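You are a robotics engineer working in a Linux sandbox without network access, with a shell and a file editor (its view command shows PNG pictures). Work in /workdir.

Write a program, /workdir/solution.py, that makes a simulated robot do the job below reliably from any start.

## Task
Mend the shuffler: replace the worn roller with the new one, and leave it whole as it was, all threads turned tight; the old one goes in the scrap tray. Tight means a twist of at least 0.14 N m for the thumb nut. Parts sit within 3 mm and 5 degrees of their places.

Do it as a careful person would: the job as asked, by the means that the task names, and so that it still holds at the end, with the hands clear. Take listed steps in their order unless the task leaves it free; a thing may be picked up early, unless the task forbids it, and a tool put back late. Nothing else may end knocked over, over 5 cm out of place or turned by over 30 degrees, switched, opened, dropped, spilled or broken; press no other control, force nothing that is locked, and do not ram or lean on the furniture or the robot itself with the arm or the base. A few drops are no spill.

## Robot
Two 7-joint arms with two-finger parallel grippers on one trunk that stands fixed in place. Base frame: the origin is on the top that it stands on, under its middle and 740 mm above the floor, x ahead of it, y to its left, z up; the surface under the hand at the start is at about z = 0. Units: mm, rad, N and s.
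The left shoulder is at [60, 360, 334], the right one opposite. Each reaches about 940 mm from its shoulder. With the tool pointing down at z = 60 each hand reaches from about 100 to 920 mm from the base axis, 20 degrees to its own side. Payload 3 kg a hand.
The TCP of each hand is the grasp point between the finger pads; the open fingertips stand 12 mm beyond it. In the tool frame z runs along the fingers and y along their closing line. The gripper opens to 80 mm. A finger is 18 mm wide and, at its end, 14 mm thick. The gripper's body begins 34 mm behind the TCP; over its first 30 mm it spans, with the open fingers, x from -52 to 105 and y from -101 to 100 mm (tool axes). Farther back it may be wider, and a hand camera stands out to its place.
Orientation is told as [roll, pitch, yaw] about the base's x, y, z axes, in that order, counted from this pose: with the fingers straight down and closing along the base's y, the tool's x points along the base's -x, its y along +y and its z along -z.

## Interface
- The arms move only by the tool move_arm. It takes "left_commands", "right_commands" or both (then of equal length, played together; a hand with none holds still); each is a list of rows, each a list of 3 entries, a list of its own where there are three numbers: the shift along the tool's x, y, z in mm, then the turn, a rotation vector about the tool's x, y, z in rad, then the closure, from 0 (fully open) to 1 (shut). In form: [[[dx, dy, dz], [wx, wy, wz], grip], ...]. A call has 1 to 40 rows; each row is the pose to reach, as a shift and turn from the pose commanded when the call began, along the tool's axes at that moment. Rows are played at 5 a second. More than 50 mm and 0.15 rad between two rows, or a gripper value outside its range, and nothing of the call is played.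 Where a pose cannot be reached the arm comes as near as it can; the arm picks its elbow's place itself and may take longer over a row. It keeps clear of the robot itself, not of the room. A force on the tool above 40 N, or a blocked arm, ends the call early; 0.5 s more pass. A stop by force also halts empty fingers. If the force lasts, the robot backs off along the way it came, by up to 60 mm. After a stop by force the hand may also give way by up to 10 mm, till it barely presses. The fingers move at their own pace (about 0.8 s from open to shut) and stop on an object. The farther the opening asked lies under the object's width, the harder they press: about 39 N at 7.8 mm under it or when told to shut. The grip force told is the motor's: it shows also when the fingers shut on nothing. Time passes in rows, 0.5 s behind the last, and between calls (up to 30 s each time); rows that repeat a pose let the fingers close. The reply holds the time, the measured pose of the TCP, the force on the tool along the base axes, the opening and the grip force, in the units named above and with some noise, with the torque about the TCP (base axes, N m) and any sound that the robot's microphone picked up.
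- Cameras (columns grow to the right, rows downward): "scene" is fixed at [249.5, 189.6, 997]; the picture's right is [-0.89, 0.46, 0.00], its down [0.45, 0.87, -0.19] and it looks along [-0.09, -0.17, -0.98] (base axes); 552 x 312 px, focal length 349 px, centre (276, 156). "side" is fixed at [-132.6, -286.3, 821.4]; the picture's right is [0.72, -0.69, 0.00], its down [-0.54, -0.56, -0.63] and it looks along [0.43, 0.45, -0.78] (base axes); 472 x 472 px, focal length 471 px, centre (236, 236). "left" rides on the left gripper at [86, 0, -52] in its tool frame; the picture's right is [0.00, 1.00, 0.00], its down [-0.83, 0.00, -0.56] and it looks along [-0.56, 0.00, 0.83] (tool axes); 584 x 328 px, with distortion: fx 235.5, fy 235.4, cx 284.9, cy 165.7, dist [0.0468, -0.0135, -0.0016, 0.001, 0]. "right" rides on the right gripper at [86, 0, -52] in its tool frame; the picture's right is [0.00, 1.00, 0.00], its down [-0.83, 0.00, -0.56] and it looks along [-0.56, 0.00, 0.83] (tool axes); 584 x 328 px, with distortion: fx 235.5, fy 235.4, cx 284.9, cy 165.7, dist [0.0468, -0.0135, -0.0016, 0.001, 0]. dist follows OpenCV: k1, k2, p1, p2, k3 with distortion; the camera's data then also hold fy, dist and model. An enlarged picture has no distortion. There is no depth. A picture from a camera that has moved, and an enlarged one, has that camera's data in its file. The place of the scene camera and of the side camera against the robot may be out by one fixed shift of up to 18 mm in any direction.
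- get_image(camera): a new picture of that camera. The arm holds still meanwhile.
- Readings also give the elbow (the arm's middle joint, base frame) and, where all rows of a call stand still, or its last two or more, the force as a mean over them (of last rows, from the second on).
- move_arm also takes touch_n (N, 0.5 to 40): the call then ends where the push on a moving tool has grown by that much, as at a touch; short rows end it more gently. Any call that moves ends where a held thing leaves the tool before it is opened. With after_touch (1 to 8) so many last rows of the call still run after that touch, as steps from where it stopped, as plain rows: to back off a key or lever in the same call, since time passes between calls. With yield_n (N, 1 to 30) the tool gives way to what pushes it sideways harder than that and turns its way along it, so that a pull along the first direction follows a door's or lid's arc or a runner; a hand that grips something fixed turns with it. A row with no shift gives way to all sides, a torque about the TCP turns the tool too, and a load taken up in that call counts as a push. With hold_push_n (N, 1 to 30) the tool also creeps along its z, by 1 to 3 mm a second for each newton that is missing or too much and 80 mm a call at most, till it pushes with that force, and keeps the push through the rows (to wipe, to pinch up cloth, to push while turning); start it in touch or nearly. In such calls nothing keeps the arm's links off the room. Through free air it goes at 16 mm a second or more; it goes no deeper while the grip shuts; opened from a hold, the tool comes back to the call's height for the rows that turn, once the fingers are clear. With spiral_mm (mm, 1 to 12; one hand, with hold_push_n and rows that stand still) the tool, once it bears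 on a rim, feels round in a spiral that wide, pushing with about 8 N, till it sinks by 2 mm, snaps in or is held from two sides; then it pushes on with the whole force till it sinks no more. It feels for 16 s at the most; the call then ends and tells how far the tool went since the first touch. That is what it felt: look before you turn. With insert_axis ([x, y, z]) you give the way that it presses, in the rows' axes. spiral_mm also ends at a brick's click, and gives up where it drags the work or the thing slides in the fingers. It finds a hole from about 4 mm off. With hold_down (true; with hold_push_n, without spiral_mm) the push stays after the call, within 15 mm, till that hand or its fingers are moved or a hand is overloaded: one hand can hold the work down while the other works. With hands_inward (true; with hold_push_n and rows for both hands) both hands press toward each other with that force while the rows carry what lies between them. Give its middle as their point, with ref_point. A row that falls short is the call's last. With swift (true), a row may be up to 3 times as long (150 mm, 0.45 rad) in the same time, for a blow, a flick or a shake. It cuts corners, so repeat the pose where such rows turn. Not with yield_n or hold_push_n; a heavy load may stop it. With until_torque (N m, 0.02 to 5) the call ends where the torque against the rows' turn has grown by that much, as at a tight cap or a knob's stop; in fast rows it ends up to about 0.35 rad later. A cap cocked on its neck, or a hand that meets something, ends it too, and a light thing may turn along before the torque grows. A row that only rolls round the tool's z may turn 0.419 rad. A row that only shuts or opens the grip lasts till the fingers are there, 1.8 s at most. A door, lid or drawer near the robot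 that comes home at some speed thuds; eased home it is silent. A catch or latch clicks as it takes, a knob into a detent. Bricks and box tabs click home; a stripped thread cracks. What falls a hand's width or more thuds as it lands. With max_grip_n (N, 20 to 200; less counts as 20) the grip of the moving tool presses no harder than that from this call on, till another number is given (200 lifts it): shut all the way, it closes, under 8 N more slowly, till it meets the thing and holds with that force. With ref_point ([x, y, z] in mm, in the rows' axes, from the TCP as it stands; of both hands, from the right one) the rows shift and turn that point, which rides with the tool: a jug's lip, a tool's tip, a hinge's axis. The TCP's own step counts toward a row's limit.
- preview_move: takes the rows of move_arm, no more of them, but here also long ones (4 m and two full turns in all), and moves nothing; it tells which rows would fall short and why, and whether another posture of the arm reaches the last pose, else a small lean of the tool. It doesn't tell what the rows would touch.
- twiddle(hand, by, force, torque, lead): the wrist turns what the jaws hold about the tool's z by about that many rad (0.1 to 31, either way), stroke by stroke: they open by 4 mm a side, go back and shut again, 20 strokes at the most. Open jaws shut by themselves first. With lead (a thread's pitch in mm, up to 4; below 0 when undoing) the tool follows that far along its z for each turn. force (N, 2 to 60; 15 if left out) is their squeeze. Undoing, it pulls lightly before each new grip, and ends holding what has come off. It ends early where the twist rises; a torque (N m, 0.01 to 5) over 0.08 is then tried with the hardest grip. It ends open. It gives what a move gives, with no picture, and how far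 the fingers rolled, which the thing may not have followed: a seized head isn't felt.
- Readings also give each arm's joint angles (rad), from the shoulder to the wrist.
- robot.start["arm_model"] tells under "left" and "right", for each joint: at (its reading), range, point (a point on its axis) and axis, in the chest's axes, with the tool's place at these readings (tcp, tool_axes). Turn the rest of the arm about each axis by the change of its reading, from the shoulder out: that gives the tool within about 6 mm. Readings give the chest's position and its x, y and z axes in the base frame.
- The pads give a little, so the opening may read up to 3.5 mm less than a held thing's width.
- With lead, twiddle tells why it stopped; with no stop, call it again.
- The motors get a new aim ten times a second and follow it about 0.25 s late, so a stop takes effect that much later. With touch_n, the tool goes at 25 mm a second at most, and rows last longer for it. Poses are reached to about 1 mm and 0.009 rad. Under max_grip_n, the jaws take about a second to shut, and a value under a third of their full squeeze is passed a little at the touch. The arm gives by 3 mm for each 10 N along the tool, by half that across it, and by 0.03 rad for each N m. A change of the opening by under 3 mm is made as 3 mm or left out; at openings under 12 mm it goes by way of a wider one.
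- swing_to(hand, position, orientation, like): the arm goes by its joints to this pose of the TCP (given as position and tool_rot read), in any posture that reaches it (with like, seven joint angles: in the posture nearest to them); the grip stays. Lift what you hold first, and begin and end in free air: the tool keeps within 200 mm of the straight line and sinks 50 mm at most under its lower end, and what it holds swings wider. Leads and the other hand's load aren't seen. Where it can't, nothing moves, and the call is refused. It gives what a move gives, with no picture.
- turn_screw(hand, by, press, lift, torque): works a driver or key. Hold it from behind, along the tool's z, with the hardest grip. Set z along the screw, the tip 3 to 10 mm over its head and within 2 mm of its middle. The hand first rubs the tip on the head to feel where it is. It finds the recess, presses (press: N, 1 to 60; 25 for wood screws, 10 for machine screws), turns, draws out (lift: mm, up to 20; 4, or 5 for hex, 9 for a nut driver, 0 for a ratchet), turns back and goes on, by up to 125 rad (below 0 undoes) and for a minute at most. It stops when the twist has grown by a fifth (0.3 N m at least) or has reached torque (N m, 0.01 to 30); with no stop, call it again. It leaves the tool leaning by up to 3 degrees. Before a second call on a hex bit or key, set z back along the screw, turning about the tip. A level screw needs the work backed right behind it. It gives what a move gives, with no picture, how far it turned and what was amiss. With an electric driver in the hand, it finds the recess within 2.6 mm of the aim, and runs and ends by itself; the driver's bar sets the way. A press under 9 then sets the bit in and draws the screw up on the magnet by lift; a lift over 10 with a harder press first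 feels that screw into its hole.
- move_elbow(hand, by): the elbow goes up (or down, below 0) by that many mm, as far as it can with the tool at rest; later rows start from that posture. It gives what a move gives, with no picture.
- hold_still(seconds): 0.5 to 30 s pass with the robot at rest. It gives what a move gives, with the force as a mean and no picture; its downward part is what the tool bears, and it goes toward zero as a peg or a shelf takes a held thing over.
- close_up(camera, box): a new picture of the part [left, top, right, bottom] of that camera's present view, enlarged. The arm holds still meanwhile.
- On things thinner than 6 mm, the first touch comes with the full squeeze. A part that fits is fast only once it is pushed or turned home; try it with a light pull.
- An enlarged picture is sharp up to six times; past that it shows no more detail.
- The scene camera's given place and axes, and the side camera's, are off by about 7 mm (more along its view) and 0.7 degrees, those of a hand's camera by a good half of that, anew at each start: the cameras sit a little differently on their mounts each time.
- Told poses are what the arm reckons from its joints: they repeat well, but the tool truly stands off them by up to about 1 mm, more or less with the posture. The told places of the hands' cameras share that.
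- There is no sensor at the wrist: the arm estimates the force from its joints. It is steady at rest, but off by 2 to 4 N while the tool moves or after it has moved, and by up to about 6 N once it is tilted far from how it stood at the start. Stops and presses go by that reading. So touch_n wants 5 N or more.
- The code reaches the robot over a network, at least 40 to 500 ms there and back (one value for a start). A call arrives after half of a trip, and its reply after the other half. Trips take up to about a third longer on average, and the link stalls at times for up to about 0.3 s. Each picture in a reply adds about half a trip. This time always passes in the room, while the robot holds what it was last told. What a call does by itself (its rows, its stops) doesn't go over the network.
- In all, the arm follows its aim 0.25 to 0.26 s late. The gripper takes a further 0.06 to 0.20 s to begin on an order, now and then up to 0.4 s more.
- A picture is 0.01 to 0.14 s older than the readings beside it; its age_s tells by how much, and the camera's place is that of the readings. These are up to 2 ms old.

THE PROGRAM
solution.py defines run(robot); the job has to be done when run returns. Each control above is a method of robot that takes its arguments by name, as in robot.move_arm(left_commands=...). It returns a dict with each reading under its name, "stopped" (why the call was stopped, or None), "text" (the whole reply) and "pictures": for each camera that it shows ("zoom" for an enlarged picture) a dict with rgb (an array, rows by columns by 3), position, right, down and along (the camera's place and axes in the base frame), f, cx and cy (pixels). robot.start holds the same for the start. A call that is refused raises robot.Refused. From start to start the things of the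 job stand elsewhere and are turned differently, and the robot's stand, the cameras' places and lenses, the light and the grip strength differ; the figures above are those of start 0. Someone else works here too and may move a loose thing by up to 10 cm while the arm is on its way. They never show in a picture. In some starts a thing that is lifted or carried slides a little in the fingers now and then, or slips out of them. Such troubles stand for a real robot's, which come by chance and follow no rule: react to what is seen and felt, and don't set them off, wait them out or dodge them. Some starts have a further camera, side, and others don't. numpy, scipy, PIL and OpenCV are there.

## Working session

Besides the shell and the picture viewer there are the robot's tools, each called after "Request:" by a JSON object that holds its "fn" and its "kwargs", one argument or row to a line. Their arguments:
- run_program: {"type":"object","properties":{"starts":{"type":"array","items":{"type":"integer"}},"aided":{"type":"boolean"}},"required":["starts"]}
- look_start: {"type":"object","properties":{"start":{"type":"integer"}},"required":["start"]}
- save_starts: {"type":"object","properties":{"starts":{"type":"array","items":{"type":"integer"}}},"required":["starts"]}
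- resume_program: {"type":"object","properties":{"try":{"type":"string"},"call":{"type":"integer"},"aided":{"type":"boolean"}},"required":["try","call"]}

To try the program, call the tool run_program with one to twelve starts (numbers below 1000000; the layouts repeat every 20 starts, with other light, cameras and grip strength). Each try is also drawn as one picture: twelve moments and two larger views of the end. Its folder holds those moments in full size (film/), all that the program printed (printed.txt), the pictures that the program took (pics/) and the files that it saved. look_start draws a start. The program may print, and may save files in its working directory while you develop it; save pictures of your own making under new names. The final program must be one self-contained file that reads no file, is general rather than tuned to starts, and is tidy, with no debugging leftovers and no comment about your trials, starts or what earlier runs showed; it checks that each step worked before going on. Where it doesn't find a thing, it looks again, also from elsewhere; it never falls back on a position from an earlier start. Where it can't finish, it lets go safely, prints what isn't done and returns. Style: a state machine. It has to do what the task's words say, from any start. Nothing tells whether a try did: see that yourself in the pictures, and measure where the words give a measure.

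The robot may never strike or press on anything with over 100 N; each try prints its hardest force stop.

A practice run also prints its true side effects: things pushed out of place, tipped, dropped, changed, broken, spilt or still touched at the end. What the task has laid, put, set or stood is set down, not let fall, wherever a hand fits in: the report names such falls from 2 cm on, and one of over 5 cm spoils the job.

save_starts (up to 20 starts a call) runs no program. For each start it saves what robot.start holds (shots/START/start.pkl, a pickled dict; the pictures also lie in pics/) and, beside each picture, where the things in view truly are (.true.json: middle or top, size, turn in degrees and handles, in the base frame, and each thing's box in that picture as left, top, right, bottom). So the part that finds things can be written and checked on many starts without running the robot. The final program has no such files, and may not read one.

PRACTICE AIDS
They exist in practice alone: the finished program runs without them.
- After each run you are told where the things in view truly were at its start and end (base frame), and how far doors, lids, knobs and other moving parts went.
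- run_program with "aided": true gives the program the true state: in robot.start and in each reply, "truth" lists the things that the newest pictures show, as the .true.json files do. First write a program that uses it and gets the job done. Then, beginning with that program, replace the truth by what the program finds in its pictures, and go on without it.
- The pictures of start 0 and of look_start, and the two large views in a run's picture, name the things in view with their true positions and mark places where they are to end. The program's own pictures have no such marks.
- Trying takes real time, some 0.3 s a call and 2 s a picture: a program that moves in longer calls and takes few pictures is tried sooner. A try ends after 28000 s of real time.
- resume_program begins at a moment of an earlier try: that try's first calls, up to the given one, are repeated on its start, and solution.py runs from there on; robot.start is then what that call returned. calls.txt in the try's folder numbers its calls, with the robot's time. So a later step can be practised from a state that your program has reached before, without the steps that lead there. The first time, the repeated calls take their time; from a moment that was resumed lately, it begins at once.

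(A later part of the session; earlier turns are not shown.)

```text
 t 26.4 p [406.9, 228.7, 229.0] rot [0.0, 0.0, 2.302] F [1.2, -0.8, 0.0] T [0.16, 0.04, -0.06] w 79.9 0.0 stop None | cmd [406.8 229.2 228.7]
 t 28.8 p [399.0, 207.0, 228.9] rot [-0.002, -0.002, -2.979] F [-0.3, 0.6, 0.2] T [-0.05, -0.06, -0.04] w 79.9 0.0 stop None | cmd [399.  207.2 228.7]

start 18: the program ran to its end; ended at 26 s after 42 calls; force stops 0; side effects: none; picture: runs/010_start18/film.png
truly, at the start (base frame, mm): card shuffler middle [308.0, 166.0, 46.0], turned -118.0 degrees; card feeder middle [330.0, 207.0, 90.0], turned -118.0 degrees; feed roller middle [342.0, 229.0, 69.0], turned -118.0 degrees; new roller middle [194.0, 418.0, 19.0], turned -118.0 degrees; thumb nut middle [279.0, 235.0, 91.0], turned -118.0 degrees; thumb nut middle [381.0, 180.0, 91.0], turned -118.0 degrees; worn roller middle [318.0, 185.0, 69.0], turned -118.0 degrees; scrap tray top [305.0, -50.0, 4.0], turned -90.0 degrees; leaflet middle [585.0, 95.0, 133.0], turned -105.0 degrees; roller rest middle [194.0, 418.0, 11.0], turned -118.0 degrees; scrap tray middle [305.0, -50.0, 13.0], turned -90.0 degrees
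truly, at the end (base frame, mm): card shuffler middle [308.0, 166.0, 46.0], turned -118.0 degrees; card feeder middle [330.0, 207.0, 90.0], turned -118.0 degrees; feed roller middle [342.0, 229.0, 69.0], turned -118.0 degrees; new roller middle [194.0, 418.0, 19.0], turned -118.0 degrees; thumb nut middle [279.0, 235.0, 91.0], turned -118.0 degrees; thumb nut middle [381.0, 180.0, 91.0], turned -118.0 degrees; worn roller middle [318.0, 185.0, 69.0], turned -118.0 degrees; scrap tray top [305.0, -50.0, 4.0], turned -90.0 degrees; leaflet middle [585.0, 95.0, 133.0], turned -105.0 degrees; roller rest middle [194.0, 418.0, 11.0], turned -118.0 degrees; scrap tray middle [305.0, -50.0, 13.0], turned -90.0 degrees
 hand would fall short: row 1, 2 (row 1: the arm would meet the other arm; short by 155.0 mm and 0.401 rad; no clear posture reaches the last pos
roller [194.0, 418.0, 19.0] 152.0 -0.25 0.5 right hand would fall short: row 1, 2 (row 1: the arm would meet the other arm; short by 252.0 mm and 0.681 rad; no clear posture reaches the last pos
roller [194.0, 418.0, 19.0] 152.0 0 -0.5 right hand would fall short: row 2 (row 2: the arm would meet the robot's body; short by 14.0 mm and 0.0 rad; no clear posture reaches the last pose f
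roller [194.0, 418.0, 19.0] 152.0 0 0 right hand would fall short: row 1, 2 (row 1: the arm would meet the other arm; short by 155.0 mm and 0.384 rad; no clear posture reaches the last pos
roller [194.0, 418.0, 19.0] 152.0 0 0.5 right hand would fall short: row 1, 2 (row 1: the arm would meet the other arm; short by 256.0 mm and 0.628 rad; no clear posture reaches the last pos
roller [194.0, 418.0, 19.0] 152.0 0.25 -0.5 right hand would fall short: row 1, 2 (row 1: the arm is stretched; short by 27.0 mm and 0.07 rad; no clear posture reaches the last pose from here)
roller [194.0, 418.0, 19.0] 152.0 0.25 0 right hand would fall short: row 1, 2 (row 1: the arm would meet the other arm; short by 174.0 mm and 0.419 rad; no clear posture reaches the last pos
roller [194.0, 418.0, 19.0] 152.0 0.25 0.5 right hand would fall short: row 1, 2 (row 1: the arm would meet the other arm; short by 253.0 mm and 0.593 rad; no clear posture reaches the last pos
nut [278.78903961 234.22935064 103.        ] 1 every row is in reach
nut [278.78903961 234.22935064 103.        ] -1 right hand would fall short: row 11 (row 11: the arm would meet the other arm; short by 0.0 mm and 0.105 rad; another posture of the arm reaches the last pose)
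nut [381.21096039 179.77064936 103.        ] 1 every row is in reach
nut [381.21096039 179.77064936 103.        ] -1 every row is in reach
 t 18.5 p [353.2, 214.2, 228.8] rot [-0.005, 0.002, 0.297] F [0.5, 1.5, 2.1] T [-0.09, -0.07, -0.01] w 80.0 0.0 stop None | cmd [353.3 214.2 228.7]
 t 20.8 p [336.5, 230.4, 228.4] rot [0.002, 0.002, 1.302] F [-0.3, 0.8, 2.5] T [-0.01, -0.09, -0.18] w 80.0 0.1 stop None | cmd [336.5 230.5 228.7]
 t 23.1 p [313.7, 224.3, 228.8] rot [-0.002, 0.003, 2.304] F [1.0, 1.9, 0.9] T [-0.22, 0.12, -0.06] w 80.0 0.1 stop None | cmd [313.8 225.2 228.7]
 t 25.4 p [305.9, 203.2, 229.0] rot [0.002, -0.002, -2.981] F [-1.4, 1.4, 2.1] T [-0.08, -0.16, 0.01] w 80.0 0.0 stop None | cmd [306.  203.2 228.7]

start 9: the program ran to its end; ended at 28 s after 42 calls; force stops 0; side effects: none; picture: runs/010_start9/film.png
truly, at the start (base frame, mm): card shuffler middle [388.0, 4.0, 46.0], turned -121.0 degrees; card feeder middle [412.0, 44.0, 90.0], turned -121.0 degrees; feed roller middle [425.0, 65.0, 69.0], turned -121.0 degrees; new roller middle [312.0, 256.0, 19.0], turned -83.0 degrees; thumb nut middle [363.0, 75.0, 91.0], turned -121.0 degrees; thumb nut middle [462.0, 14.0, 91.0], turned -121.0 degrees; worn roller middle [399.0, 23.0, 69.0], turned -121.0 degrees; scrap tray top [305.0, -250.0, 4.0], turned -90.0 degrees; leaflet middle [638.0, 34.0, 133.0], turned -96.0 degrees; roller rest middle [312.0, 257.0, 11.0], turned -83.0 degrees
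truly, at the end (base frame, mm): card shuffler middle [388.0, 4.0, 46.0], turned -121.0 degrees; card feeder middle [412.0, 44.0, 90.0], turned -121.0 degrees; feed roller middle [425.0, 65.0, 69.0], turned -121.0 degrees; new roller middle [312.0, 256.0, 19.0], turned -83.0 degrees; thumb nut middle [363.0, 75.0, 91.0], turned -121.0 degrees; thumb nut middle [462.0, 14.0, 91.0], turned -121.0 degrees; worn roller middle [399.0, 23.0, 69.0], turned -121.0 degrees; scrap tray top [305.0, -250.0, 4.0], turned -90.0 degrees; leaflet middle [638.0, 34.0, 133.0], turned -96.0 degrees; roller rest middle [312.0, 257.0, 11.0], turned -83.0 degrees; scrap tray middle [305.0, -250.0, 13.0], turned -90.0 degrees
0, 256.0, 19.0] 7.0 -0.25 0.5 right hand would fall short: row 1 (row 1: the arm is stretched; short by 11.0 mm and 0.052 rad; another posture of the arm reaches the last pose)
roller [312.0, 256.0, 19.0] 7.0 0 -0.5 right hand would fall short: row 1, 2 (row 1: the arm would meet the other arm; short by 36.0 mm and 0.192 rad; another posture of the arm reaches the
roller [312.0, 256.0, 19.0] 7.0 0 0 every row is in reach
roller [312.0, 256.0, 19.0] 7.0 0 0.5 every row is in reach
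roller [312.0, 256.0, 19.0] 7.0 0.25 -0.5 every row is in reach
roller [312.0, 256.0, 19.0] 7.0 0.25 0 every row is in reach
roller [312.0, 256.0, 19.0] 7.0 0.25 0.5 every row is in reach
roller [312.0, 256.0, 19.0] 187.0 -0.25 -0.5 every row is in reach
roller [312.0, 256.0, 19.0] 187.0 -0.25 0 every row is in reach
roller [312.0, 256.0, 19.0] 187.0 -0.25 0.5 every row is in reach
roller [312.0, 256.0, 19.0] 187.0 0 -0.5 every row is in reach
roller [312.0, 256.0, 19.0] 187.0 0 0 every row is in reach
roller [312.0, 256.0, 19.0] 187.0 0 0.5 right hand would fall short: row 1, 2 (row 1: the arm would meet the other arm; short by 57.0 mm and 0.332 rad; another posture of the arm reaches the
roller [312.0, 256.0, 19.0] 187.0 0.25 -0.5 right hand would fall short: row 1 (row 1: the arm is stretched; short by 8.0 mm and 0.052 rad; another posture of the arm reaches the last pose)
roller [312.0, 256.0, 19.0] 187.0 0.25 0 every row is in reach
roller [312.0, 256.0, 19.0] 187.0 0.25 0.5 right hand would fall short: row 1, 2 (row 1: the arm would meet the other arm; short by 86.0 mm and 0.471 rad; another posture of the arm reaches the
nut [362.28429656  73.87220834 103.        ] 1 every row is in reach
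nut [362.28429656  73.87220834 103.        ] -1 every row is in reach
nut [461.71570344  14.12779166 103.        ] 1 every row is in reach
nut [461.71570344  14.12779166 103.        ] -1 every row is in reach
 t 20.9 p [435.4, 52.1, 228.8] rot [-0.002, 0.003, 0.302] F [-1.7, 0.8, -0.6] T [-0.28, -0.17, 0.0] w 80.0 0.0 stop None | cmd [435.3  51.2 228.7]
 t 23.3 p [418.1, 68.0, 228.4] rot [-0.001, 0.003, 1.302] F [-0.7, 0.7, 1.4] T [-0.22, -0.21, 0.02] w 80.0 0.0 stop None | cmd [418.5  67.5 228.7]
 t 25.6 p [395.8, 62.0, 228.6] rot [-0.001, 0.002, 2.302] F [-1.2, 0.6, 1.1] T [-0.29, -0.03, -0.1] w 80.0 0.0 stop None | cmd [395.8  62.2 228.7]
 t 28.0 p [387.4, 40.4, 228.4] rot [-0.003, 0.004, -2.981] F [-1.6, -0.1, 1.6] T [-0.17, -0.21, -0.13] w 80.0 0.0 stop None | cmd [388.   40.2 228.7]

start 14: the program ran to its end; ended at 28 s after 42 calls; force stops 0; side effects: none; picture: runs/010_start14/film.png
truly, at the start (base frame, mm): card shuffler middle [349.0, 133.0, 46.0], turned -109.0 degrees; card feeder middle [365.0, 176.0, 90.0], turned -109.0 degrees; feed roller middle [373.0, 200.0, 69.0], turned -109.0 degrees; new roller middle [375.0, 320.0, 19.0], turned -110.0 degrees; thumb nut middle [310.0, 196.0, 91.0], turned -109.0 degrees; thumb nut middle [420.0, 158.0, 91.0], turned -109.0 degrees; worn roller middle [356.0, 153.0, 69.0], turned -109.0 degrees; scrap tray top [305.0, -150.0, 4.0], turned -90.0 degrees; leaflet middle [602.0, 237.0, 133.0], turned -101.0 degrees; roller rest middle [375.0, 321.0, 11.0], turned -110.0 degrees
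truly, at the end (base frame, mm): card shuffler middle [349.0, 133.0, 46.0], turned -109.0 degrees; card feeder middle [365.0, 176.0, 90.0], turned -109.0 degrees; feed roller middle [373.0, 200.0, 69.0], turned -109.0 degrees; new roller middle [375.0, 320.0, 19.0], turned -110.0 degrees; thumb nut middle [310.0, 196.0, 91.0], turned -109.0 degrees; thumb nut middle [420.0, 158.0, 91.0], turned -109.0 degrees; worn roller middle [356.0, 153.0, 69.0], turned -109.0 degrees; scrap tray top [305.0, -150.0, 4.0], turned -90.0 degrees; roller rest middle [375.0, 321.0, 11.0], turned -110.0 degrees; leaflet middle [602.0, 237.0, 133.0], turned -101.0 degrees; scrap tray middle [305.0, -150.0, 13.0], turned -90.0 degrees
 0 every row is in reach
roller [375.0, 320.0, 19.0] -20.0 0 0.5 every row is in reach
roller [375.0, 320.0, 19.0] -20.0 0.25 -0.5 right hand would fall short: row 1, 2 (row 1: the arm would meet the other arm; short by 43.0 mm and 0.262 rad; another posture of the arm reaches the
roller [375.0, 320.0, 19.0] -20.0 0.25 0 every row is in reach
roller [375.0, 320.0, 19.0] -20.0 0.25 0.5 every row is in reach
roller [375.0, 320.0, 19.0] 160.0 -0.25 -0.5 every row is in reach
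roller [375.0, 320.0, 19.0] 160.0 -0.25 0 every row is in reach
roller [375.0, 320.0, 19.0] 160.0 -0.25 0.5 right hand would fall short: row 1, 2 (row 1: the arm would meet the other arm; short by 58.0 mm and 0.244 rad; another posture of the arm reaches the
roller [375.0, 320.0, 19.0] 160.0 0 -0.5 every row is in reach
roller [375.0, 320.0, 19.0] 160.0 0 0 every row is in reach
roller [375.0, 320.0, 19.0] 160.0 0 0.5 right hand would fall short: row 1, 2 (row 1: the arm would meet the other arm; short by 76.0 mm and 0.279 rad; another posture of the arm reaches the
roller [375.0, 320.0, 19.0] 160.0 0.25 -0.5 right hand would fall short: row 1, 2 (row 1: the arm is stretched; short by 40.0 mm and 0.157 rad; no clear posture reaches the last pose from here; 
roller [375.0, 320.0, 19.0] 160.0 0.25 0 right hand would fall short: row 1, 2 (row 1: the arm is stretched; short by 20.0 mm and 0.07 rad; another posture of the arm reaches the last pose)
roller [375.0, 320.0, 19.0] 160.0 0.25 0.5 right hand would fall short: row 1, 2 (row 1: the arm would meet the other arm; short by 111.0 mm and 0.384 rad; no clear posture reaches the last pos
nut [310.15992262 194.88295296 103.        ] 1 every row is in reach
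nut [310.15992262 194.88295296 103.        ] -1 every row is in reach
nut [419.84007738 157.11704704 103.        ] 1 every row is in reach
nut [419.84007738 157.11704704 103.        ] -1 every row is in reach
 t 20.0 p [388.2, 182.8, 228.4] rot [-0.003, -0.002, 0.296] F [-0.2, 1.0, -1.3] T [-0.13, -0.29, 0.01] w 80.0 0.1 stop None | cmd [388.3 183.2 228.7]
 t 22.4 p [371.9, 198.8, 228.4] rot [0.002, 0.003, 1.3] F [-0.4, -0.6, -0.4] T [0.1, -0.17, -0.02] w 80.0 0.1 stop None | cmd [371.5 199.5 228.7]
 t 25.5 p [348.5, 194.5, 229.1] rot [0.002, -0.002, 2.3] F [-0.2, -0.3, 0.0] T [0.07, -0.16, 0.09] w 80.0 0.2 stop None | cmd [348.8 194.2 228.7]
 t 27.8 p [340.0, 172.4, 228.7] rot [-0.002, -0.003, -2.98] F [-0.2, -0.2, -0.2] T [-0.04, -0.11, 0.03] w 80.0 0.0 stop None | cmd [341.  172.2 228.7]
```

```bash
cd /workdir/runs; ls -lt --time-style=full-iso */printed.txt | head -14
```

```text
-rw-r--r-- 1 agent agent 5485 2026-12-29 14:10:36.663421218 +0000 010_start16/printed.txt
-rw-r--r-- 1 agent agent 5623 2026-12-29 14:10:35.708317495 +0000 010_start18/printed.txt
-rw-r--r-- 1 agent agent 4458 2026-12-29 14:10:34.101937696 +0000 010_start14/printed.txt
-rw-r--r-- 1 agent agent 4686 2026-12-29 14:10:30.284889676 +0000 010_start3/printed.txt
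-rw-r--r-- 1 agent agent 5070 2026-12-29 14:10:26.739055840 +0000 010_start15/printed.txt
-rw-r--r-- 1 agent agent 5965 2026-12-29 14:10:24.804435776 +0000 010_start7/printed.txt
-rw-r--r-- 1 agent agent 4881 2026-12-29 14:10:24.001830742 +0000 010_start12/printed.txt
-rw-r--r-- 1 agent agent 3919 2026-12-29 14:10:20.681735367 +0000 010_start9/printed.txt
-rw-r--r-- 1 agent agent 5225 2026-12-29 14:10:15.046943187 +0000 010_start4/printed.txt
-rw-r--r-- 1 agent agent 4070 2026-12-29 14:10:12.136160435 +0000 010_start8/printed.txt
-rw-r--r-- 1 agent agent 4696 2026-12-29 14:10:10.533705239 +0000 010_start1/printed.txt
-rw-r--r-- 1 agent agent 3931 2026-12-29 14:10:08.337806468 +0000 010_start10/printed.txt
-rw-r--r-- 1 agent agent 9962 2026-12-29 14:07:57.993592389 +0000 009_start0/printed.txt
-rw-r--r-- 1 agent agent 1140 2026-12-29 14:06:33.765654064 +0000 008_start0/printed.txt
```

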